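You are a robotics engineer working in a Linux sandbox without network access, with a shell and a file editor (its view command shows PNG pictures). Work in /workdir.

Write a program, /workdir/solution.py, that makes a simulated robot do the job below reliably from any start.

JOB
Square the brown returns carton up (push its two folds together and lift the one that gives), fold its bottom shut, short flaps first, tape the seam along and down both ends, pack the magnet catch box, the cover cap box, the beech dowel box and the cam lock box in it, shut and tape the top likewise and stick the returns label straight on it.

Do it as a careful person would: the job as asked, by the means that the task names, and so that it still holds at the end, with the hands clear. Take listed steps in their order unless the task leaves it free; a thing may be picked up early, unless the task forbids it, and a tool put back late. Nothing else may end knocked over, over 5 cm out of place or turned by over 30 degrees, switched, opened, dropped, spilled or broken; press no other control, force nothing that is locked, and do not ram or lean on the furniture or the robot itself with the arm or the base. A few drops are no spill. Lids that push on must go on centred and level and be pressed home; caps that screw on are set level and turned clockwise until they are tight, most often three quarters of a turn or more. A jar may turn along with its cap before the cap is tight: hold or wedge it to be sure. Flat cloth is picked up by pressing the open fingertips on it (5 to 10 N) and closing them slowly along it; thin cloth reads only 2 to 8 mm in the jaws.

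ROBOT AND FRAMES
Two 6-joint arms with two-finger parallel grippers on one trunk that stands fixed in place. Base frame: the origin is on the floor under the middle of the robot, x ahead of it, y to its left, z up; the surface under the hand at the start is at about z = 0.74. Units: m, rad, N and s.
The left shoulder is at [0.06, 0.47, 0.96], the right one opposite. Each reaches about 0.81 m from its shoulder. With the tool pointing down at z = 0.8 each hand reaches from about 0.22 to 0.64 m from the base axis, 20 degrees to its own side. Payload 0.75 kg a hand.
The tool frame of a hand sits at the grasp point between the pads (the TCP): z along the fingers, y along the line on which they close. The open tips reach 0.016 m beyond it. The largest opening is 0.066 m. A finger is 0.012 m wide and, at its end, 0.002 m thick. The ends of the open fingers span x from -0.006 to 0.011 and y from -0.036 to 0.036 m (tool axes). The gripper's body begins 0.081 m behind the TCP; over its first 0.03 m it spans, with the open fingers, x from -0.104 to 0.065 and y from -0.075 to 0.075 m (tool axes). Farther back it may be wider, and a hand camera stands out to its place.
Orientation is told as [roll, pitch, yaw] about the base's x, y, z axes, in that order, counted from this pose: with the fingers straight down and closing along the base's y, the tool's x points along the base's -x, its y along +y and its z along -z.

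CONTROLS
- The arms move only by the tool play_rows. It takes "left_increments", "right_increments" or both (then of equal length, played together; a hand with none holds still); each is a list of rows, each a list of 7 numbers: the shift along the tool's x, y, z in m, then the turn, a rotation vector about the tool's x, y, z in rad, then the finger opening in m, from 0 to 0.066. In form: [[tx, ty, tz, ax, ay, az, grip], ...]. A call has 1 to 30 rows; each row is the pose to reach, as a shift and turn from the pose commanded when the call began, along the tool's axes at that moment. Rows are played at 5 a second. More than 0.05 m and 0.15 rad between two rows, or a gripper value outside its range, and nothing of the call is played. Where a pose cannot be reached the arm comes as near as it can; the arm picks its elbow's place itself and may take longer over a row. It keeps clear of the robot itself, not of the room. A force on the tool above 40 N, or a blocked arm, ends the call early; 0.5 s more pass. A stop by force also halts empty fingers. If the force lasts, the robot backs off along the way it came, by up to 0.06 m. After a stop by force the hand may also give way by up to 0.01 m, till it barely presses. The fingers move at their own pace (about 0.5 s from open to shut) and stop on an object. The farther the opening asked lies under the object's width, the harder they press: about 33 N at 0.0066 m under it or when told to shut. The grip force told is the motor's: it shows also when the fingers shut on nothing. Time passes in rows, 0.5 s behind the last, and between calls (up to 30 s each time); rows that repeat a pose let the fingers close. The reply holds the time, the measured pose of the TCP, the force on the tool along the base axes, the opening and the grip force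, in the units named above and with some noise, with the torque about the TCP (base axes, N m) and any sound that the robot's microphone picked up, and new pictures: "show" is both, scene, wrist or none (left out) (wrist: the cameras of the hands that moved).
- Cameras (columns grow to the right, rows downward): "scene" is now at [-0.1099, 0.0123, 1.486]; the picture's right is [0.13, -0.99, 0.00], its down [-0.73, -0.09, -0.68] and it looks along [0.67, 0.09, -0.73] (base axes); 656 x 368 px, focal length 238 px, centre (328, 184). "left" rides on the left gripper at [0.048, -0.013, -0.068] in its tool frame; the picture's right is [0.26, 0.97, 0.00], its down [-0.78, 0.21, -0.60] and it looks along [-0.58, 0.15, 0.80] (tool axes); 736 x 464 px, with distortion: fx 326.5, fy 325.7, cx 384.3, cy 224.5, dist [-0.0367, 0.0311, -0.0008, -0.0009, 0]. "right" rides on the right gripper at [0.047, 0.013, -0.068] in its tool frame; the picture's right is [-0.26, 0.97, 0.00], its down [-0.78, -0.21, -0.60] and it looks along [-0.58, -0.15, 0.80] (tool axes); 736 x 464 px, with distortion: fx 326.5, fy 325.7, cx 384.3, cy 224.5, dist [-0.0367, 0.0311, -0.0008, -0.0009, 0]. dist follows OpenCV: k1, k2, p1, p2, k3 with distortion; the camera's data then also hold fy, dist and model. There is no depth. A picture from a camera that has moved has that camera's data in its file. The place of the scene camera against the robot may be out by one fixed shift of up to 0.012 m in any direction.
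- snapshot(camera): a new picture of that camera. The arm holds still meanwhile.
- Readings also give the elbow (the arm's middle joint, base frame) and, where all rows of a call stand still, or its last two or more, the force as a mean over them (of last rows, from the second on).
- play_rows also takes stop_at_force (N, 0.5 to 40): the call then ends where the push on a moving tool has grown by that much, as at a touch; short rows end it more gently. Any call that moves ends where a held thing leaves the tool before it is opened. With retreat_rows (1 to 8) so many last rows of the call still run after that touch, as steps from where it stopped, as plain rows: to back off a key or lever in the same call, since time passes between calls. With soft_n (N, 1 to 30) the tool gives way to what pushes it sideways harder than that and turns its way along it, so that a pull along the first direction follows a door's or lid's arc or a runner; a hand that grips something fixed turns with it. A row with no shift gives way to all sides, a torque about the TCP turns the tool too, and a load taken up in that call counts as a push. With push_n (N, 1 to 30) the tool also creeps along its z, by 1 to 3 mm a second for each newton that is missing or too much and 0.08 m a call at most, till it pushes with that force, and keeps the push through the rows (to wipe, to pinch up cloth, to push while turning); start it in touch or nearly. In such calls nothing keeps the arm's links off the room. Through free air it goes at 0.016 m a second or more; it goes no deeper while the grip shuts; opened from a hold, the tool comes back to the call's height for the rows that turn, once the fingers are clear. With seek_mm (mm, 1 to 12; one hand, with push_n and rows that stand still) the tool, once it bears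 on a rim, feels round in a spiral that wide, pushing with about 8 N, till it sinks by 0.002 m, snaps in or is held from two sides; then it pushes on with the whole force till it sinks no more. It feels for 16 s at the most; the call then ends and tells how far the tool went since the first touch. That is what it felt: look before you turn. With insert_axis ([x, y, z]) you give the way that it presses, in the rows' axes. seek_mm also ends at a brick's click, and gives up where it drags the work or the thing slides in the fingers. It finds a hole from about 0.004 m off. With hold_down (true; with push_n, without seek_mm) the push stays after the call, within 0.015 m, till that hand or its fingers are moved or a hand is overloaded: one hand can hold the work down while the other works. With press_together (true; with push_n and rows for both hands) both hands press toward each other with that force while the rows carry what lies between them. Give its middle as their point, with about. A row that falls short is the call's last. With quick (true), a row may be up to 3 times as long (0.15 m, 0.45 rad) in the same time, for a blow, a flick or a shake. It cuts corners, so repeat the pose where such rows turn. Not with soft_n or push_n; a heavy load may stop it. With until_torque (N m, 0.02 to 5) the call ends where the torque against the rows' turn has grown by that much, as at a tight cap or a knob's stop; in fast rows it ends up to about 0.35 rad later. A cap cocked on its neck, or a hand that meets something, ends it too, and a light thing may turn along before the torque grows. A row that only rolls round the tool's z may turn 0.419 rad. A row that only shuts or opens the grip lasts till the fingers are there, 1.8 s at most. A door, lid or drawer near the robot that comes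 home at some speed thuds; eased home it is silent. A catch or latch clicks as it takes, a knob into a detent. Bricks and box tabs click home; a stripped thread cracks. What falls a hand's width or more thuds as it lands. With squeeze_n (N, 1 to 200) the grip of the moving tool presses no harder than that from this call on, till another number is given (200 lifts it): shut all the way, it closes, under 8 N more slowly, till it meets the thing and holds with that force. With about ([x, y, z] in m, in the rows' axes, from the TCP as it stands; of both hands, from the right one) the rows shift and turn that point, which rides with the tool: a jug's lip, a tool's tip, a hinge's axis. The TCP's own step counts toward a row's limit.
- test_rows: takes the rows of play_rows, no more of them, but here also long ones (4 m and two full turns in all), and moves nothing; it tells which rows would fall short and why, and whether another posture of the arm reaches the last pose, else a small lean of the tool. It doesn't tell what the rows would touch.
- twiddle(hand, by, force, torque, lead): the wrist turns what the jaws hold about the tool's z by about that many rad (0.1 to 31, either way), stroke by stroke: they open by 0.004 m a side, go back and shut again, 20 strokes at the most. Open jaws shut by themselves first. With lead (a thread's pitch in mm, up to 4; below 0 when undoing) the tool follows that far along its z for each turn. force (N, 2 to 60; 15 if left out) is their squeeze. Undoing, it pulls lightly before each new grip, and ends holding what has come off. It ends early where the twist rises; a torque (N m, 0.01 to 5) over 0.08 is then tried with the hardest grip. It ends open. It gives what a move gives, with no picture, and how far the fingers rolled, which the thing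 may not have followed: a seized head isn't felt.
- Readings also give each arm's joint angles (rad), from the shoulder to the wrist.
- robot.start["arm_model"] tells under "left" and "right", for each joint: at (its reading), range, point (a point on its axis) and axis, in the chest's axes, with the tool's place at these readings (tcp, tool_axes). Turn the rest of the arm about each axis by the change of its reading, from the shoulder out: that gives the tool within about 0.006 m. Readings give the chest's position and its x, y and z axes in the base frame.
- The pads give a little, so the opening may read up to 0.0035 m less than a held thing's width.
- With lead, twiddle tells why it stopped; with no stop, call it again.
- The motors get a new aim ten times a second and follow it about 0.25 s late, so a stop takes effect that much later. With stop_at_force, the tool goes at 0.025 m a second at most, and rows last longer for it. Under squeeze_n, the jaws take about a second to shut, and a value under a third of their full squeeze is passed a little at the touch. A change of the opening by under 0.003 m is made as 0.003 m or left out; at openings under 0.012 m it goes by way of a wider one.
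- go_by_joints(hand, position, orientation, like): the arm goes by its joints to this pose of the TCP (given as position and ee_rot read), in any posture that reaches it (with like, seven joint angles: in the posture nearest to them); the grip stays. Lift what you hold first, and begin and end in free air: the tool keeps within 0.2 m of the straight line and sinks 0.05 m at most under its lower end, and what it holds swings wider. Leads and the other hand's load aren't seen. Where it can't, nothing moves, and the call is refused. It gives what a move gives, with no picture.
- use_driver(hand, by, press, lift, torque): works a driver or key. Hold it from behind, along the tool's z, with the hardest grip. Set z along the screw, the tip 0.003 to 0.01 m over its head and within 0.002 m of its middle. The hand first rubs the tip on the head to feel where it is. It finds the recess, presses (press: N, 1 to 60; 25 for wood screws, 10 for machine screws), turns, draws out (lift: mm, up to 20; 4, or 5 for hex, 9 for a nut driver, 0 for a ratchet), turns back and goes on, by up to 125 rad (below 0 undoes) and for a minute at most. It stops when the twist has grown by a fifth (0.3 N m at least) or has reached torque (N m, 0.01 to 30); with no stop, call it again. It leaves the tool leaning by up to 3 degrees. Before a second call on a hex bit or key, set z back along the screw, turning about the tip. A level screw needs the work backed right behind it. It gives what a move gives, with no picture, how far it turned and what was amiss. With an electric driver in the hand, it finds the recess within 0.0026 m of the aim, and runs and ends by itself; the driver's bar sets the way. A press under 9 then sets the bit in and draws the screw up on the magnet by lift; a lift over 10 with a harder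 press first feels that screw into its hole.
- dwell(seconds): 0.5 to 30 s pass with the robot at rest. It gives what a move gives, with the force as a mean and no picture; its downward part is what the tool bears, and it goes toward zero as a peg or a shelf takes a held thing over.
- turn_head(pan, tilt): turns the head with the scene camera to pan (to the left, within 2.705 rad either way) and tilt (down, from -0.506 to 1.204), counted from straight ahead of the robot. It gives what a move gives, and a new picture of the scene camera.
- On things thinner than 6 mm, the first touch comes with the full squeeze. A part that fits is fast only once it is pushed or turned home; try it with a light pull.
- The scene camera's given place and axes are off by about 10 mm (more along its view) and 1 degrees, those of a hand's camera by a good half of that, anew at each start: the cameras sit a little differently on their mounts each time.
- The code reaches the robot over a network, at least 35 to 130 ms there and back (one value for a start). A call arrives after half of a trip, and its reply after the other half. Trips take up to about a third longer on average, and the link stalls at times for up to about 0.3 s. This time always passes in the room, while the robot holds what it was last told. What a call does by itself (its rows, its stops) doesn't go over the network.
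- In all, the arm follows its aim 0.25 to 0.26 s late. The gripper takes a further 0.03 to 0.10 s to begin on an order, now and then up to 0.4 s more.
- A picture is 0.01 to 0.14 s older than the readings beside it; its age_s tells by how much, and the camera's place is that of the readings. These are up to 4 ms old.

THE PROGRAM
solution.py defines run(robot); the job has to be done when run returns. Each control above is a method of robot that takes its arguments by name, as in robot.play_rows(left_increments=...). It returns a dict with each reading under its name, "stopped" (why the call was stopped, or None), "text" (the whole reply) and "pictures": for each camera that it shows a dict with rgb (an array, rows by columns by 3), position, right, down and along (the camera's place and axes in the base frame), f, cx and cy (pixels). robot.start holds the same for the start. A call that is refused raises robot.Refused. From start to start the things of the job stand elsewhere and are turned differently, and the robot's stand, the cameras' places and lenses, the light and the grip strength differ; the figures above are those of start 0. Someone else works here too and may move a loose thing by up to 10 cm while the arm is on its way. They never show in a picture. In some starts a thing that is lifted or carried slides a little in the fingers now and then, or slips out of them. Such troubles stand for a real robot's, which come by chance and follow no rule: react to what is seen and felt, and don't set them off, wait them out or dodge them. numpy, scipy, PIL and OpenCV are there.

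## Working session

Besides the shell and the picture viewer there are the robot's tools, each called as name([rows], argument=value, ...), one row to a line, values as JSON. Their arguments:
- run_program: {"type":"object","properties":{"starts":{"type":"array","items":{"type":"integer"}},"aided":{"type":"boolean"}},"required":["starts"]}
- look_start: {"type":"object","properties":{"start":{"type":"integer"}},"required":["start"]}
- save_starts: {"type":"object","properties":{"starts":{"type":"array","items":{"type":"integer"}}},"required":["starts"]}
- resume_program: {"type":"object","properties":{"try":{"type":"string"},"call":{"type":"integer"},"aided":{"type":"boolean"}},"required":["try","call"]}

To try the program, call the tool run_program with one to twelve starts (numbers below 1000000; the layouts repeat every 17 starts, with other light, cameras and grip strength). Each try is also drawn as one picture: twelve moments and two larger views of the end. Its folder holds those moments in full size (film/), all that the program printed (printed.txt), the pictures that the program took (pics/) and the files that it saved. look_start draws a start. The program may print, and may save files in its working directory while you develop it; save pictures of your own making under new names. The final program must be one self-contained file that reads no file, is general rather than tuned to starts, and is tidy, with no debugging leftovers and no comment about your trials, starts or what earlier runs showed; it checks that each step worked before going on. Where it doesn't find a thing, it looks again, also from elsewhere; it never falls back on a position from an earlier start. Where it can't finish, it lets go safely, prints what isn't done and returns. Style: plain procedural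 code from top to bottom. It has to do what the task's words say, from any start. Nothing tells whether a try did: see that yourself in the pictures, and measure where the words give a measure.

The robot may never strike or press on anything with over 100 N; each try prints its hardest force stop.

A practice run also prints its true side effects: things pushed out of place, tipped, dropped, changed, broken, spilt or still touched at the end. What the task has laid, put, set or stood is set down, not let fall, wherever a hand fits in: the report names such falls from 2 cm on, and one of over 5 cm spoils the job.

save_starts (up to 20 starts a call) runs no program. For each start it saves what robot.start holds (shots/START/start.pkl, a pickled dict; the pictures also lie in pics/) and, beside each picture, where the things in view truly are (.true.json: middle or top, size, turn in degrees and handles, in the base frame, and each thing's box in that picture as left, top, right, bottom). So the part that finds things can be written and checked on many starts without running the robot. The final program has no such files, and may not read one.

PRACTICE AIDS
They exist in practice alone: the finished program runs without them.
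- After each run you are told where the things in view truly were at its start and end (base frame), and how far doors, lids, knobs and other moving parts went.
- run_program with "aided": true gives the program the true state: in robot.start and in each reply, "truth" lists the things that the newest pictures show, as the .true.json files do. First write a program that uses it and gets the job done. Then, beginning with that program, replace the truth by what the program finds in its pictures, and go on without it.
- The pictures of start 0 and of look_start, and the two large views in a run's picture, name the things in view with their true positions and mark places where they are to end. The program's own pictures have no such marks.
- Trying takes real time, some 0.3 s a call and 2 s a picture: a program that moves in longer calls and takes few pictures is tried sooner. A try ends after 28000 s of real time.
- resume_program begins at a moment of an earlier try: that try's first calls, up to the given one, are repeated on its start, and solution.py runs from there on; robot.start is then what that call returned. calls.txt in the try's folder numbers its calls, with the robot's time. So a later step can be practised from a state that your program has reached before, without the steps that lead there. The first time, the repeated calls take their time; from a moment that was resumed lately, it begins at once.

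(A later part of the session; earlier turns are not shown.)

```bash
cd /workdir && wc -l src/*.py dev/*.py | tail -60
```

```text
    29 dev/err2.py
    41 dev/err3.py
    48 dev/errmodel.py
    13 dev/fake.py
    35 dev/fitlag.py
    26 dev/geo.py
    17 dev/kin.py
    29 dev/kp.py
    29 dev/lay.py
    11 dev/lib.py
   170 dev/lib0.py
    22 dev/mont.py
    59 dev/pnp.py
    23 dev/reach.py
     6 dev/t1.py
    13 dev/t10.py
    11 dev/t11.py
     4 dev/t12.py
     9 dev/t13.py
    11 dev/t14.py
    19 dev/t15.py
    21 dev/t16.py
     3 dev/t17.py
     6 dev/t2.py
     8 dev/t3.py
    15 dev/t4.py
     5 dev/t5.py
    27 dev/t6.py
    14 dev/t7.py
    17 dev/t8.py
    18 dev/t9.py
    16 dev/t_cal.py
     9 dev/w1.py
    27 dev/w2.py
    14 dev/w3.py
    21 dev/w4.py
    16 dev/w5.py
     6 dev/x1.py
    35 dev/x2.py
    33 dev/x3.py
    45 dev/x4.py
    20 dev/x5.py
    42 dev/x6.py
    29 dev/x7.py
    17 dev/x8.py
     8 dev/y1.py
    19 dev/y2.py
     7 dev/y3.py
    40 dev/y4.py
    21 dev/y5.py
    26 dev/y6.py
    19 dev/y7.py
    20 dev/z1.py
    22 dev/z2.py
    45 dev/z3.py
    27 dev/z4.py
    24 dev/z5.py
    18 dev/z6.py
    15 dev/z7.py
  3536 total
```

```bash
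cd /workdir && cat src/a_core.py
```

```text
"""Squares up, packs, tapes and labels the returns carton with two arms.

Poses are 4 x 4 matrices in the base frame; lengths are in metres and angles in degrees, joint angles in radians.
"""
import math
from types import SimpleNamespace

import cv2
import numpy as np
from scipy.ndimage import map_coordinates
from scipy.spatial.transform import Rotation

X, Y, Z = np.eye(3)
TABLE = 0.74


class Trouble(Exception):
    """A step could not be done."""


class Lost(Trouble):
    """A thing is not where it was last seen, or has left the fingers."""


# ---------------------------------------------------------------- geometry

def vec(*values):
    return np.array(values, float)


def unit(v):
    return np.asarray(v, float) / np.linalg.norm(v)


def pose(position, axes=np.eye(3)):
    T = np.eye(4)
    T[:3, :3], T[:3, 3] = axes, position
    return T


def shift(x=0.0, y=0.0, z=0.0):
    return pose((x, y, z))


def spin(axis, degrees):
    return pose((0, 0, 0), cv2.Rodrigues(unit(axis) * math.radians(degrees))[0])


def nudge(twist):
    """The pose of a shift and a rotation vector, given as six numbers."""
    return pose(twist[:3], cv2.Rodrigues(np.array(twist[3:6], float))[0])


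def twist_of(T):
    return np.r_[T[:3, 3], Rotation.from_matrix(T[:3, :3]).as_rotvec()]


def inverse(T):
    return pose(-T[:3, :3].T @ T[:3, 3], T[:3, :3].T)


def put(T, points):
    return np.asarray(points, float) @ T[:3, :3].T + T[:3, 3]


def blend(A, B, part):
    return A @ nudge(twist_of(inverse(A) @ B) * part)


def on_table(x, y, yaw):
    return shift(x, y, TABLE) @ spin(Z, yaw)


def yaw_of(T):
    return math.degrees(math.atan2(T[1, 0], T[0, 0]))


def wrap(degrees, period=360.0):
    return (degrees + period / 2) % period - period / 2


def solve(misfit, sizes, tolerance, rounds=1, guess=0.0):
    """The unknowns, of about these sizes, that make the misfits least, and the weights of that finding.

    Misfits well over the tolerance count little.
    """
    x = np.zeros(len(sizes)) + np.divide(guess, sizes)
    for _ in range(rounds):
        here = misfit(x * sizes)
        slope = np.column_stack([(misfit((x + step) * sizes) - here) / 1e-3 for step in 1e-3 * np.eye(len(x))])
        change = np.zeros(len(x))
        for ease in (4, 2, 1, 1, 1, 1):
            trust = 1 / (1 + ((here + slope @ change) / (ease * tolerance)) ** 2)
            weights = slope.T @ (slope * trust[:, None]) + np.eye(len(x))
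            change = -np.linalg.solve(weights, slope.T @ (trust * here) + x)
        x += change
    return x * sizes, weights / np.outer(sizes, sizes)


# ---------------------------------------------------------------- the arms

UPPER_ARM = vec(0.0595, 0.0, 0.3)
FOREARM, HAND, TIP = 0.3, 0.2, 0.016
OPEN = 0.066
JOINT_LOW = vec(-3.054, -1.815, 0.035, -3.054, -1.832, -3.054)
JOINT_HIGH = vec(3.054, 1.221, 3.106, 3.054, 2.199, 3.054)
STIFFNESS = vec(155.0, 115.0, 220.0, 85.0, 85.0, 11.5)
DOWN = spin(Y, 180)


def new_arm(name, side):
    return SimpleNamespace(name=name, side=side, shoulder=vec(0.06, 0.47 * side, 0.96), error=np.zeros(15),
                           grip=OPEN, push=np.zeros(3), load=(0.0, np.zeros(3)), drag=np.zeros(6), trim=np.zeros(6),
                           held=np.zeros((0, 3)), point=np.zeros(3))


LEFT, RIGHT = new_arm("left", 1), new_arm("right", -1)
ARMS = (LEFT, RIGHT)
JOB = SimpleNamespace(robot=None, blocks={}, heard="")


def chain(arm, q):
    """A point on each joint's axis, the axes, and the tool's pose as the motors would read it at joint angles q."""
    R, p = np.eye(3), arm.shoulder
    points, axes = [], []
    for joint, link in enumerate((0 * Z, UPPER_ARM, FOREARM * Z, 0 * Z, 0 * Z, HAND * Z)):
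        axis = Y if joint in (1, 2, 4) else -arm.side * Z
        points.append(p)
        axes.append(R @ axis)
        R = R @ cv2.Rodrigues(axis * q[joint])[0]
        p = p + R @ link
    return np.array(points), np.array(axes), pose(p, R)


def tool_at(arm, q, error=None):
    """Where the tool truly is at readings q. The error holds six joint offsets, a shoulder shift and a camera twist."""
    error = arm.error if error is None else error
    return pose(error[6:9]) @ chain(arm, q + error[:6])[2]


def postures(arm, T):
    """The readings, for both ways of bending the wrist, at which the tool truly has pose T."""
    wrist = T[:3, 3] - HAND * T[:3, 2] - arm.shoulder - arm.error[6:9]
    upper, crook = np.linalg.norm(UPPER_ARM), math.atan2(UPPER_ARM[0], UPPER_ARM[2])
    cosine = (wrist @ wrist - upper ** 2 - FOREARM ** 2) / (2 * upper * FOREARM)
    if abs(cosine) > 1:
        return []
    waist, bend = math.atan2(wrist[1], wrist[0]), math.acos(cosine)
    lean = (math.atan2(math.hypot(wrist[0], wrist[1]), wrist[2])
            - math.atan2(FOREARM * math.sin(bend), upper + FOREARM * math.cos(bend)))
    M = (cv2.Rodrigues(Z * waist)[0] @ cv2.Rodrigues(Y * (lean + bend))[0]).T @ T[:3, :3]
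    found = []
    for way in (1, -1):
        roll, twirl = math.atan2(way * M[1, 2], way * M[0, 2]), math.atan2(way * M[2, 1], -way * M[2, 0])
        pitch = way * math.acos(np.clip(M[2, 2], -1, 1))
        found.append(vec(-arm.side * waist, lean - crook, bend + crook, -arm.side * roll, pitch, -arm.side * twirl)
                     - arm.error[:6])
    return found


def leeway(q):
    """How far the joints are from their limits and the elbow from being stretched."""
    return min(np.min(q - JOINT_LOW), np.min(JOINT_HIGH - q), q[2] - 0.35)


def posture_near(arm, T, near):
    found = postures(arm, T)
    return min(found, key=lambda q: np.abs(q - near).sum()) if found else None


def best_posture(arm, poses):
    """The leeway and the first posture of the best way to pass through the poses without flipping the wrist."""
    best = (-math.inf, None)
    for first in postures(arm, poses[0]):
        q, room = first, leeway(first)
        for T in poses[1:]:
            following = posture_near(arm, T, q)
            if following is None or np.abs(following - q).max() > 2.0:
                room = -math.inf
                break
            q, room = following, min(room, leeway(following))
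        if min(room, 0.3) > min(best[0], 0.3):
            best = (room, first)
    return best


def lag(arm, q):
    """By how much the command has to lead readings q against gravity, joint friction and the wanted push."""
    points, axes, T = chain(arm, q)
    shoulder, elbow, wrist = points[0], points[2], points[3]
    masses = ((1, 0.8, 0.2 * shoulder + 0.8 * elbow), (2, 0.8, 0.4 * elbow + 0.6 * wrist),
              (4, 0.75, wrist + 0.07 * T[:3, 2]), (5, 0.1, put(T, (-0.08, 0, -0.125))))

    def torque(force, point):
        return np.sum(axes * np.cross(point - points, force), axis=1)

    weight = sum(torque(-9.8 * mass * Z, point)[1] for _, mass, point in masses)
    sag = vec(0, -0.0035 - 0.00275 * weight, -0.0055, 0, 0, 0)
    effort = torque(arm.push, put(T, arm.point)) + torque(9.8 * arm.load[0] * Z, put(T, arm.load[1]))
    friction = vec(0.003, 0.0075 + 0.0017 * abs(weight + effort[1]), 0.0085, 0.004, 0.0045, 0.004)
    return sag + 0.9 * friction * arm.drag + effort / STIFFNESS + arm.trim


def take(reply):
    """Notes the readings of a reply."""
    for arm in ARMS:
        arm.q = np.delete(np.array(reply[arm.name + "_joint angles"], float), 2)
        arm.pose = tool_at(arm, arm.q)
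        arm.force = np.array(reply[arm.name + "_force"], float)
        arm.torque = np.array(reply[arm.name + "_torque"], float)  #D
        arm.width = reply[arm.name + "_gripper_width"]
    return reply


def rest_where_it_is(arm):
    arm.trim, arm.drag, arm.push = np.zeros(6), np.zeros(6), np.zeros(3)
    arm.aim, arm.goal, arm.sent = arm.q, arm.pose, chain(arm, arm.q + lag(arm, arm.q))[2]


def commands_for(arm, poses, push):
    """The commanded poses that bring the tool through the poses, while its push changes evenly to the given one."""
    commands, first_push = [], arm.push
    for count, T in enumerate(poses, 1):
        q = posture_near(arm, T, arm.aim)
        if q is None or leeway(q) < 0 or np.abs(q - arm.aim).max() > 1.0:
            raise Trouble(f"the {arm.name} arm cannot reach {T[:3, 3].round(3)}")
        arm.drag = np.clip(arm.drag + (q - arm.aim) / 0.0015, -1, 1)
        arm.trim = arm.trim * np.exp(-np.abs(q - arm.aim).max() / 0.3)
        arm.push = first_push + (push - first_push) * count / len(poses)
        arm.aim, arm.goal = q, T
        commands.append(chain(arm, q + lag(arm, q))[2])
    return commands


def send(arms, tracks, **options):
    """Plays one list of commanded poses for each arm, with rows put in where a step is too long."""
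    rows, last = [], [arm.sent for arm in arms]
    for row in zip(*tracks):
        steps = [twist_of(inverse(A) @ B) for A, B in zip(last, row)]
        parts = max(int(max(np.linalg.norm(s[:3]) / 0.048, np.linalg.norm(s[3:]) / 0.145)) + 1 for s in steps)
        rows += [[blend(A, B, k / parts) for A, B in zip(last, row)] for k in range(1, parts + 1)]
        last = row
    for first in range(0, len(rows), 30):
        batch = rows[first:first + 30]
        increments = {arm.name + "_increments": [[*map(float, twist_of(inverse(arm.sent) @ row[k])), float(arm.grip)]
                                                 for row in batch] for k, arm in enumerate(arms)}
        reply = take(JOB.robot.play_rows(**increments, **options))
        for arm, T in zip(arms, batch[-1]):
            arm.sent = T
        JOB.heard += reply["text"].partition("heard:")[2].partition("\n")[0]
        trace(arms, reply)  #D
        if reply["stopped"] or "out of reach" in reply["text"]:
            for arm in arms:
                rest_where_it_is(arm)
            raise (Lost if "left the tool" in reply["text"] else Trouble)(reply["stopped"] or "a pose is out of reach")


def glide(*legs, speed=0.12, **options):
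    """Moves the arms together. Each leg is (arm, poses) or (arm, poses, push), with equally many poses."""
    arms = [leg[0] for leg in legs]
    tracks, last = [[] for _ in legs], [arm.goal for arm in arms]
    for row in zip(*(leg[1] for leg in legs)):
        steps = [twist_of(inverse(A) @ B) for A, B in zip(last, row)]
        length = max(max(np.linalg.norm(s[:3]), 0.2 * np.linalg.norm(s[3:])) for s in steps)
        parts = max(1, math.ceil(length / (0.2 * speed) - 0.01))
        for track, A, B in zip(tracks, last, row):
            track += [blend(A, B, k / parts) for k in range(1, parts + 1)]
        last = row
    pushes = [leg[2] if len(leg) > 2 else leg[0].push for leg in legs]
    send(arms, [commands_for(*each) for each in zip(arms, tracks, pushes)], **options)


def move(arm, *poses, speed=0.12, push=None, **options):
    glide((arm, poses, arm.push if push is None else push), speed=speed, **options)


def set_grip(arm, opening, **options):
    arm.grip = opening
    send([arm], [[arm.sent]], **options)


def miss(arm):
    """From the tool's goal to where it is."""
    return arm.pose[:3, 3] - arm.goal[:3, 3]


def settle(*arms, within=0.002):
    """Trims the commands of arms in free air until their tools are at their goals."""
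    for _ in range(3):
        off = [arm for arm in arms if np.linalg.norm(miss(arm)) > within or np.abs(arm.aim - arm.q).max() > 0.012]
        if not off:
            return
        for arm in off:
            wanting = arm.aim - arm.q
            arm.drag = np.where(np.abs(wanting) > 0.0012, np.sign(wanting), arm.drag)
            arm.trim = arm.trim + np.where(np.abs(wanting) > 0.0012, 0.6 * wanting, 0)
        glide(*((arm, [arm.goal]) for arm in off))


def joint_path(stops, step):
    """Postures by way of the stops. The two roll joints stand still while the wrist is nearly straight."""
    way = [stops[0]]
    for start, goal in zip(stops, stops[1:]):
        first, last = (np.r_[q[:4], math.copysign(max(abs(q[4]), 0.3), q[4]), q[5]] for q in (start, goal))
        way.append(first)
        if first[4] * last[4] < 0:
            crossing = [first + (last - first) * (first[4] - bend) / (first[4] - last[4])
                        for bend in np.sign(first[4]) * vec(0.3, -0.3)]
            way += [np.where(np.isin(range(6), (3, 5)), np.mean(crossing, axis=0), q) for q in crossing]
        way += [last, goal]
    return np.concatenate([np.linspace(A, B, 2 + int(np.abs(B - A).max() / step))[1:] for A, B in zip(way, way[1:])])


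def follow(arm, stops):
    """Goes by way of postures, which may flip the wrist, and waits a little at each so as not to cut the corner."""
    arm.trim, arm.push, commands = np.zeros(6), np.zeros(3), []
    for stop in stops:
        commands += commands[-1:]
        path = joint_path([arm.aim, stop], 0.015)
        tools, last = [chain(arm, q)[2] for q in path], chain(arm, arm.aim)[2]
        for k, q in enumerate(path):
            following = min(k + 1, len(path) - 1)
            step = twist_of(inverse(last) @ tools[following])
            if following == k or max(np.linalg.norm(step[:3]) / 0.045, np.linalg.norm(step[3:]) / 0.135,
                                     np.abs(path[following] - arm.aim).max() / 0.18) > 1:
                arm.drag = np.clip(arm.drag + (q - arm.aim) / 0.0015, -1, 1)
                arm.aim, last = q, tools[k]
                commands.append(chain(arm, q + lag(arm, q))[2])
    arm.goal = tool_at(arm, arm.aim)
    send([arm], [commands])
    if np.abs(arm.q - arm.aim).max() > 0.25:
        log("    WRONG BRANCH", arm.q.round(2), arm.aim.round(2))  #D
        go_by_joints(arm, arm.aim)


def go_by_joints(arm, q):
    """Lets the robot find its own way to a posture, after which the commanded pose is known exactly."""
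    command = chain(arm, q + lag(arm, q))[2]
    angles = Rotation.from_matrix(command[:3, :3] @ DOWN[:3, :3].T).as_euler("xyz")
    try:
        reply = take(JOB.robot.go_by_joints(hand=arm.name, position=command[:3, 3].tolist(), orientation=angles.tolist(),
                                            like=np.insert(q, 2, 0.0).tolist()))
    except JOB.robot.Refused:
        reply = {"stopped": "refused"}
    arm.aim, arm.goal, arm.sent = q, tool_at(arm, q), command
    if reply["stopped"]:
        rest_where_it_is(arm)
        raise Trouble(f"the {arm.name} arm did not get to {command[:3, 3].round(3)}")


def fingers(tips, heading, lean, roll=0.0):
    """The pose with the fingertips at a place, leaning from straight down toward a heading.

    With no roll the fingers are side by side and the small camera is under them.
    """
    return pose(tips) @ spin(Z, heading) @ spin(Y, -lean) @ DOWN @ spin(Z, roll) @ shift(z=-TIP)
```

```bash
cd /workdir && cat src/b_see.py src/c_room.py
```

```text
# ---------------------------------------------------------------- pictures

def camera_pose(picture):
    left, _, right = np.linalg.svd(np.column_stack([picture["right"], picture["down"], picture["along"]]))
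    return pose(picture["position"], left @ right)


def view_of(picture, camera):
    lens = np.array([[picture["f"], 0, picture["cx"]], [0, picture.get("fy", picture["f"]), picture["cy"]], [0, 0, 1.0]])
    return SimpleNamespace(rgb=np.asarray(picture["rgb"], np.float32), camera=camera, lens=lens,
                           distortion=np.array(picture.get("dist", np.zeros(5)), float))


def eye_in_tool(arm, error=None):
    return arm.mount @ nudge((arm.error if error is None else error)[9:])


def look(arm=None):
    """A new picture of the arm's hand camera, or of the scene camera."""
    name = arm.name if arm else "scene"
    picture = JOB.robot.snapshot(camera=name)["pictures"][name]
    if arm is None:
        view = view_of(picture, camera_pose(picture) @ JOB.head_error)
    else:
        read = postures_as_read(arm, camera_pose(picture) @ inverse(arm.mount))
        view = view_of(picture, tool_at(arm, read) @ eye_in_tool(arm))
        view.q = read
    keep(view, name)  #D
    return view


def postures_as_read(arm, T):
    """The readings at which the motors tell pose T."""
    return posture_near(arm, pose(arm.error[6:9]) @ T, arm.q - arm.error[:6]) + arm.error[:6]


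def project(view, points, camera=None):
    seen = put(inverse(view.camera if camera is None else camera), points)
    x, y = (seen[..., k] / np.maximum(seen[..., 2], 0.01) for k in (0, 1))
    k1, k2, p1, p2 = view.distortion[:4]
    r = np.minimum(x * x + y * y, 4.0)
    bulge = 1 + k1 * r + k2 * r * r
    flat = np.stack([x * bulge + 2 * p1 * x * y + p2 * (r + 2 * x * x), y * bulge + p1 * (r + 2 * y * y) + 2 * p2 * x * y], -1)
    return flat * np.diag(view.lens)[:2] + view.lens[:2, 2]


def sample(image, pixels):
    """The image's values at the pixels, not a number outside it."""
    return map_coordinates(image, [pixels[..., 1], pixels[..., 0]], order=1, cval=np.nan)


def from_above(view, image, centre, half, height, step):
    """The image as seen from above on a level plane: rows run along x and columns along y. Also gives the places."""
    along = [centre[k] + np.arange(-half[k], half[k] + step / 2, step) for k in (0, 1)]
    places = np.stack([*np.meshgrid(*along, indexing="ij"), np.full((len(along[0]), len(along[1])), height)], -1)
    return sample(image, project(view, places)).astype(np.float32), places


def aiming(arm, eye, target, heading):
    """The tool's pose at which its camera looks from the eye at the target, with the picture's top toward a heading."""
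    along = unit(np.subtract(target, eye))
    right = unit(np.cross(along, spin(Z, heading)[:3, 0]))
    return pose(eye, np.column_stack([right, np.cross(along, right), along])) @ inverse(eye_in_tool(arm))


def warmth(view):
    """Red less blue: high on card, negative on the blue table, near zero on the grey robot."""
    smooth = cv2.GaussianBlur(view.rgb, (0, 0), 0.7)
    return smooth[..., 0] - smooth[..., 2]


def hue(view):
    """The same as a ratio, which shade does not change: about 1 on card and 0 on the table."""
    smooth = cv2.GaussianBlur(view.rgb, (0, 0), 0.7)
    ratio = np.log((smooth[..., 0] + 12) / (smooth[..., 2] + 12))
    blue = ratio[(ratio < -0.12) & (smooth[..., 2] > 50)]
    return (ratio - (np.median(blue) if blue.size > 500 else -0.35)) / 0.95


def outline(segments, spacing):
    """Points along the segments, and a point a little farther on for each."""
    points, ahead = [], []
    for start, end in np.asarray(segments, float):
        run = np.linspace(start, end, max(2, int(np.linalg.norm(end - start) / spacing)))
        points.append(run)
        ahead.append(run + 0.001 * unit(end - start))
    return np.concatenate(points), np.concatenate(ahead)


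def normals_at(pixels, pixels_ahead):
    """Outward normals of an outline that runs anticlockwise as the camera sees it."""
    tangent = pixels_ahead - pixels
    tangent /= np.linalg.norm(tangent, axis=1, keepdims=True) + 1e-9
    return np.column_stack([-tangent[:, 1], tangent[:, 0]])


# ---------------------------------------------------------------- the flat carton, and calibration on it

# The flat carton's frame lies under the middle of its lower long wall, with x along the folds and y to the left.
FLAT_MIDDLE = vec(0.0, -0.075, 0.012)
FLAT_EDGES = [((-0.1265, -0.050, 0.014), (-0.1265, -0.250, 0.014)), ((0.1265, -0.250, 0.014), (0.1265, -0.050, 0.014)),
              ((-0.1253, 0.100, 0.0077), (-0.1253, -0.040, 0.0126)), ((0.1253, -0.040, 0.0126), (0.1253, 0.100, 0.0077)),
              ((0.120, 0.1025, 0.0076), (0.055, 0.1025, 0.0076)), ((-0.055, 0.1025, 0.0076), (-0.120, 0.1025, 0.0076)),
              ((-0.120, -0.2524, 0.013), (-0.055, -0.2524, 0.013)), ((0.055, -0.2524, 0.013), (0.120, -0.2524, 0.013))]


def spot_flat_carton(view):
    """The flat carton's pose to a few millimetres, or None."""
    step = 0.004
    tone, places = from_above(view, hue(view), (0.44, -0.08), (0.34, 0.46), TABLE + 0.01, step)
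    vote = np.nan_to_num((tone > 0.7) * 1.0 - (tone < 0.25)).astype(np.float32)
    grid = np.stack(np.meshgrid(*[np.arange(-60, 61) * step] * 2, indexing="ij"), -1)
    best = (0.0, None)
    for yaw in range(-60, 61, 2):
        beyond = np.max(np.abs(grid @ spin(Z, yaw)[:2, :2]) - (0.126, 0.178), axis=-1)
        inner, rim = (beyond < 0) & (beyond > -0.03), (beyond > 0) & (beyond < 0.012)
        kernel = 0.3 * (beyond < 0) / np.sum(beyond < 0) + 0.3 * inner / inner.sum() - 0.4 * rim / rim.sum()
        score = cv2.filter2D(vote, -1, kernel.astype(np.float32), borderType=cv2.BORDER_CONSTANT)
        if score.max() > best[0]:
            x, y, _ = places[np.unravel_index(score.argmax(), score.shape)]
            best = (score.max(), on_table(x, y, yaw) @ shift(y=-FLAT_MIDDLE[1]))
    log("flat score", round(float(best[0]), 2))  #D
    return best[1] if best[0] > 0.6 else None


def card_edges(view, pixels, normals, reach, gap):
    """For each pixel the nearest way along its normal to where lit card ends and, within the gap, the table begins."""
    ways = np.arange(-reach - 3, reach + gap, 0.5)
    rays = pixels[:, None] + normals[:, None] * ways[:, None]
    warm, tone = sample(view.warmth, rays), sample(view.hue, rays)
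    inside, count = 6, len(ways) - 6 - int(2 * gap)
    level = 0.45 * warm[:, :count]
    here, beyond = warm[:, inside:inside + count], warm[:, inside + 1:inside + 1 + count]
    table = np.lib.stride_tricks.sliding_window_view(tone < 0.25, int(2 * gap), axis=1).any(-1)[:, inside:inside + count]
    crossing = (here > level) & (beyond <= level) & (tone[:, :count] > 0.7) & (level > 12) & table
    with np.errstate(divide="ignore", invalid="ignore"):
        found = np.where(crossing, ways[inside:inside + count] + 0.5 * (here - level) / (here - beyond), np.inf)
    return found[np.arange(len(found)), np.abs(found).argmin(axis=1)]


def sight_flat_carton(view, flat, reach):
    """Fits the flat carton's outline. Gives the camera's pose in the carton's frame and its weights, or None."""
    view.warmth, view.hue = warmth(view), hue(view)
    points, ahead = outline(FLAT_EDGES, 0.005)
    camera = inverse(flat) @ view.camera
    gap = max(4.0, 0.012 * view.lens[0, 0] / np.linalg.norm(camera[:3, 3] - FLAT_MIDDLE))
    for search in (reach, reach, reach / 2, reach / 4, 5, 3, 3):
        pixels = project(view, points, camera)
        normals = normals_at(pixels, project(view, ahead, camera))
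        ways = card_edges(view, pixels, normals, search, gap)
        good = np.isfinite(ways)
        if good.sum() < 50:
            return None

        def misfit(twist):
            moved = project(view, points[good], camera @ nudge(twist)) - pixels[good]
            return np.sum(moved * normals[good], axis=1) - ways[good]

        change, weights = solve(misfit, np.repeat((0.03, 0.15), 3), search / 7)
        left_over = np.median(np.abs(misfit(change)))
        camera = camera @ nudge(change)
    log("   sight", good.sum(), left_over.round(2))  #D
    if left_over > 0.5:
        return None
    spread = np.linalg.inv(weights) * 0.6 ** 2 + np.diag(np.repeat((0.0004, 0.0008), 3) ** 2)
    return camera, np.linalg.cholesky(np.linalg.inv(spread)).T


# Ahead, to the arm's own side, above the table, and the heading of the picture's top.
CALIBRATION_EYES = [(-0.10, 0.16, 0.30, 150), (0.04, 0.22, 0.27, 90), (0.10, 0.10, 0.30, 30), (-0.02, 0.04, 0.36, -20),
                    (-0.14, 0.00, 0.27, -100), (-0.08, 0.14, 0.36, -150), (-0.16, 0.02, 0.28, 170),
                    (0.00, 0.10, 0.28, 110), (-0.06, 0.26, 0.26, -60), (-0.12, 0.20, 0.33, 40)]
ERROR_SIZES = np.r_[np.radians([0.6, 0.3, 0.3, 1.5, 2.0, 1.5]), [0.003] * 3, [0.006] * 3, np.radians([0.5] * 3)]


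def fit_errors(sights, head_sight, head, flat):
    """Sets both arms' errors and the scene camera's from the sights. Gives the carton's pose and each sight's misfit."""
    def unpack(x):
        return {"left": x[:15], "right": x[15:30]}, nudge(x[30:36]), flat @ shift(x[36], x[37]) @ nudge((0, 0, 0, 0, 0, x[38]))

    def misfits(x):
        errors, head_error, carton = unpack(x)
        cameras = [tool_at(arm, q, errors[arm.name]) @ eye_in_tool(arm, errors[arm.name]) for arm, q, _ in sights]
        seen = [sight for _, _, sight in sights] + [head_sight]
        return np.array([weights @ twist_of(inverse(carton @ found) @ camera)
                         for camera, (found, weights) in zip(cameras + [head @ head_error], seen)])

    sizes = np.r_[ERROR_SIZES, ERROR_SIZES, [0.01] * 3, [0.015] * 3, 0.1, 0.1, 0.5]
    x = solve(lambda x: misfits(x).ravel(), sizes, 15.0, rounds=3)[0]
    errors, JOB.head_error, carton = unpack(x)
    for arm in ARMS:
        arm.error = errors[arm.name]
        arm.pose, arm.goal = tool_at(arm, arm.q), tool_at(arm, arm.aim)
    return carton, np.linalg.norm(misfits(x), axis=1)[:-1]


def find_flat_carton():
    """Looks with the scene camera. Gives the view, the carton's pose and the sight of it."""
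    for _ in range(3):
        view = look()
        flat = spot_flat_carton(view)
        sight = None if flat is None else sight_flat_carton(view, flat, 8)
        if sight:
            return view, flat, sight
        JOB.robot.dwell(seconds=1.0)
    raise Trouble("the flat carton is not to be seen")


def calibrate():
    """Finds the arms' and cameras' errors from views of the flat carton, and with them the carton's pose."""
    for _ in range(3):
        JOB.head_error = np.eye(4)
        before, flat, head_sight = find_flat_carton()
        middle, sights = put(flat, FLAT_MIDDLE), []
        for arm in ARMS:
            for ahead, aside, up, heading in CALIBRATION_EYES:
                eye = middle + vec(ahead, aside * arm.side, up)
                for _ in range(4):
                    room, posture = best_posture(arm, [aiming(arm, eye, middle, heading * arm.side)])
                    if room > 0.15:
                        swing(arm, tool_at(arm, posture), posture)
                        view = look(arm)
                        sight = sight_flat_carton(view, flat, 44)
                        sights += [(arm, view.q, sight)] if sight else []
                        break
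                    eye[:2] += 0.05 * unit(arm.shoulder[:2] - eye[:2])
            park(arm)
        after = sight_flat_carton(look(), flat, 8)
        if not after or np.linalg.norm(put(inverse(after[0]), FLAT_MIDDLE) - put(inverse(head_sight[0]), FLAT_MIDDLE)) > 0.006:
            continue
        carton, misfit = fit_errors(sights, head_sight, before.camera, flat)
        log("misfit", misfit.round(1))  #D
        sights = [sight for sight, size in zip(sights, misfit) if size < 8]
        if all(sum(sight[0] is arm for sight in sights) >= 5 for arm in ARMS):
            JOB.flat = fit_errors(sights, head_sight, before.camera, flat)[0] if len(sights) < len(misfit) else carton
            return
    raise Trouble("the cameras could not be calibrated on the flat carton")


def begin(robot):
    JOB.robot, JOB.head_error = robot, np.eye(4)
    take(robot.start)
    for arm in ARMS:
        rest_where_it_is(arm)
        arm.mount = inverse(arm.pose) @ camera_pose(robot.start["pictures"][arm.name])
    take(robot.turn_head(pan=0.0, tilt=0.95))
    park(LEFT, RIGHT)


# ---------------------------------------------------------------- room to move

def block(frame, low, high):
    """A box between two corners given in a frame."""
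    low, high = np.asarray(low, float), np.asarray(high, float)
    return inverse(frame @ pose((low + high) / 2)), np.abs(high - low) / 2


def corners(low, high, count=2):
    return np.stack(np.meshgrid(*np.linspace(low, high, count).T, indexing="ij"), -1).reshape(-1, 3)


def distance(points, blocks):
    """From each point to the nearest of the blocks; negative inside."""
    nearest = np.full(len(points), np.inf)
    for frame, half in blocks:
        beyond = np.abs(put(frame, points)) - half
        nearest = np.minimum(nearest, np.linalg.norm(np.maximum(beyond, 0), axis=1) + np.minimum(beyond.max(axis=1), 0))
    return nearest


# The rail, the motor, the wrist and the two cameras, in the tool's frame.
HAND_PARTS = [((-0.022, -0.075, -0.105), (0.022, 0.075, -0.081)), ((-0.03, -0.03, -0.14), (0.03, 0.03, -0.105)),
              ((-0.03, -0.03, -0.23), (0.03, 0.03, -0.14)), ((-0.104, -0.025, -0.145), (-0.03, 0.025, -0.105)),
              ((0.03, -0.03, -0.095), (0.065, 0.03, -0.07))]
HAND_POINTS = np.concatenate([corners(low, high, 3) for low, high in HAND_PARTS])
PLATFORM = block(np.eye(4), (-1.0, -2.0, 0.0), (0.195, 2.0, 0.81))
FURNITURE = [PLATFORM, block(np.eye(4), (0.0, -2.0, 0.0), (2.0, 2.0, TABLE)),
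             block(np.eye(4), (0.67, -0.3, 0.0), (1.0, 0.3, 1.05)), block(np.eye(4), (-1.0, -0.2, 0.0), (-0.04, 0.2, 2.0))]


def finger_points(opening):
    return np.concatenate([corners((-wide, -opening / 2 - thick, z), (wide, opening / 2 + thick, z))[::2]
                           for z, wide, thick in ((TIP, 0.006, 0.002), (-0.02, 0.017, 0.018), (-0.055, 0.027, 0.033))])


def arm_points(arm, q):
    """Points round the hand's body and the forearm, without the fingers."""
    joints, _, T = chain(arm, q + arm.error[:6])
    bone = np.linspace(joints[2], joints[3], 7)
    return np.concatenate([put(T, HAND_POINTS), (bone[:, None] + 0.035 * np.r_[np.eye(3), -np.eye(3)]).reshape(-1, 3)])


def hand_blocks(T):
    return [block(T, low, high) for low, high in HAND_PARTS]


def obstacles(*besides):
    return FURNITURE + [each for name, blocks in JOB.blocks.items() if name not in besides for each in blocks]


def merit(arm, poses, blocks, first=None):
    """How well the arm can pass through the poses, from 1 (with ease) to under 0 (not at all), and its first posture."""
    best = (-math.inf, None)
    for start in postures(arm, poses[0]) if first is None else [first]:
        q, worst = start, 1.0
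        for T in poses:
            before, q = q, posture_near(arm, T, q)
            if q is None or np.abs(q - before).max() > 1.2:
                worst = -math.inf
                break
            worst = min(worst, (leeway(q) - 0.03) / 0.3, (abs(q[4] + arm.error[4]) - 0.08) / 0.25)
            if worst > -1:
                as_read = put(chain(arm, q)[2], HAND_POINTS)
                worst = min(worst, (distance(arm_points(arm, q), blocks).min() - 0.003) / 0.025,
                            (distance(as_read, [PLATFORM]).min() - 0.02) / 0.02)
        best = max(best, (worst, start), key=lambda each: each[0])
    return best


def best_plan(arm, plans, blocks):
    """The merit, the plan (a list of poses) and the first posture of the best of the plans. Early ones are preferred."""
    best = (-math.inf, None, None)
    for plan in plans:
        score, posture = merit(arm, plan, blocks)
        if score > best[0] + 0.1 * (best[0] > 0):
            best = (score, plan, posture)
        if best[0] > 0.85:
            break
    return best


def choose(arm, plans, blocks, what):
    score, plan, posture = best_plan(arm, plans, blocks)
    log("   choose", arm.name, what, round(score, 2), [p is plan for p in plans].index(True) if plan else None)  #D
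    if score <= 0:
        raise Trouble(f"the {arm.name} arm finds no way to {what}")
    return plan, posture


def raised(T, height):
    return shift(z=height) @ T


def arm_blocks(arm):
    """Blocks round an arm's hand, its forearm and what it holds."""
    joints, axes, T = chain(arm, arm.q + arm.error[:6])
    along = unit(joints[3] - joints[2])
    forearm = pose(joints[2], np.column_stack([np.cross(axes[2], along), axes[2], along]))
    blocks = hand_blocks(T) + [block(forearm, (-0.035, -0.035, 0), (0.035, 0.035, FOREARM))]
    return blocks + ([block(T, arm.held.min(axis=0), arm.held.max(axis=0))] if len(arm.held) else [])


def clearance(arm, q, blocks):
    reaching = put(tool_at(arm, q), np.r_[finger_points(max(arm.grip, arm.width)), arm.held])
    return distance(np.r_[arm_points(arm, q), reaching], blocks).min()


def ways_out(arm, q):
    """A posture, and postures that have the tool higher or farther back."""
    T = tool_at(arm, q)
    inward = unit((arm.shoulder - T[:3, 3]) * (1, 1, 0))
    found = [posture_near(arm, pose(up * Z + back * inward) @ T @ shift(z=-behind), q)
             for up, back, behind in ((0.06, 0, 0), (0, 0, 0.07), (0.13, 0.02, 0), (0.07, 0, 0.07), (0.2, 0.06, 0))]
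    found += [q + np.r_[change, 0, 0, 0] for change in ((0, -0.25, 0), (0, -0.5, 0), (0, -0.8, 0), (0, -0.55, 0.25),
                                                        (0.25, -0.45, 0), (-0.25, -0.45, 0), (0, -0.3, -0.4))]
    return [q] + [each for each in found if each is not None and leeway(each) > 0.03]


def route(arm, goal):
    """The shortest list of postures that leads to the goal clear of everything."""
    blocks, start, known = obstacles() + arm_blocks(RIGHT if arm is LEFT else LEFT), arm.q, {}
    ends = [(clearance(arm, q, blocks), q) for q in (start, goal)]

    def spare(first, last):
        if (id(first), id(last)) not in known:
            known[id(first), id(last)] = min(
                clearance(arm, q, blocks) - min(0.03, *(room + 0.04 * np.abs(q - end).max() for room, end in ends))
                for q in joint_path([first, last], 0.1))
        return known[id(first), id(last)]

    outs, ins = ways_out(arm, start), ways_out(arm, goal)
    ways = [[start, first, last, goal] for first in outs for last in ins]
    best = (-math.inf, None)
    for way in sorted(ways, key=lambda way: np.linalg.norm(np.diff(way, axis=0) * (2, 2, 1.5, 1, 1, 0.5), axis=1).sum()):
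        least = min(spare(*way[:2]), spare(*way[2:]))
        if least > best[0]:
            best = max(best, (min(least, spare(*way[1:3])), way), key=lambda each: each[0])
        if best[0] > -0.003:
            break
    stops = [q for before, q in zip(best[1], best[1][1:]) if q is not before]
    if len(stops) > 1 or best[0] < -0.003: log("    route", len(stops), round(best[0], 3), np.round([e[0] for e in ends], 3))  #D
    if best[0] < -0.018:
        raise Trouble(f"the {arm.name} arm finds no free way")
    return stops


def swing(arm, T, posture=None):
    """Goes to a pose through free air."""
    q = best_posture(arm, [T])[1] if posture is None else posture
    if q is None or leeway(q) < 0:
        raise Trouble(f"the {arm.name} arm cannot reach {T[:3, 3].round(3)}")
    follow(arm, route(arm, q))


def parked(arm):
    return fingers((0.27, 0.42 * arm.side, 1.06), -20 * arm.side, 20)


def park(*arms):
    """Takes the arms out of the scene camera's view."""
    for arm in arms:
        if np.linalg.norm(twist_of(inverse(parked(arm)) @ arm.goal)) > 0.02:
            swing(arm, parked(arm))
            go_by_joints(arm, arm.aim)
```

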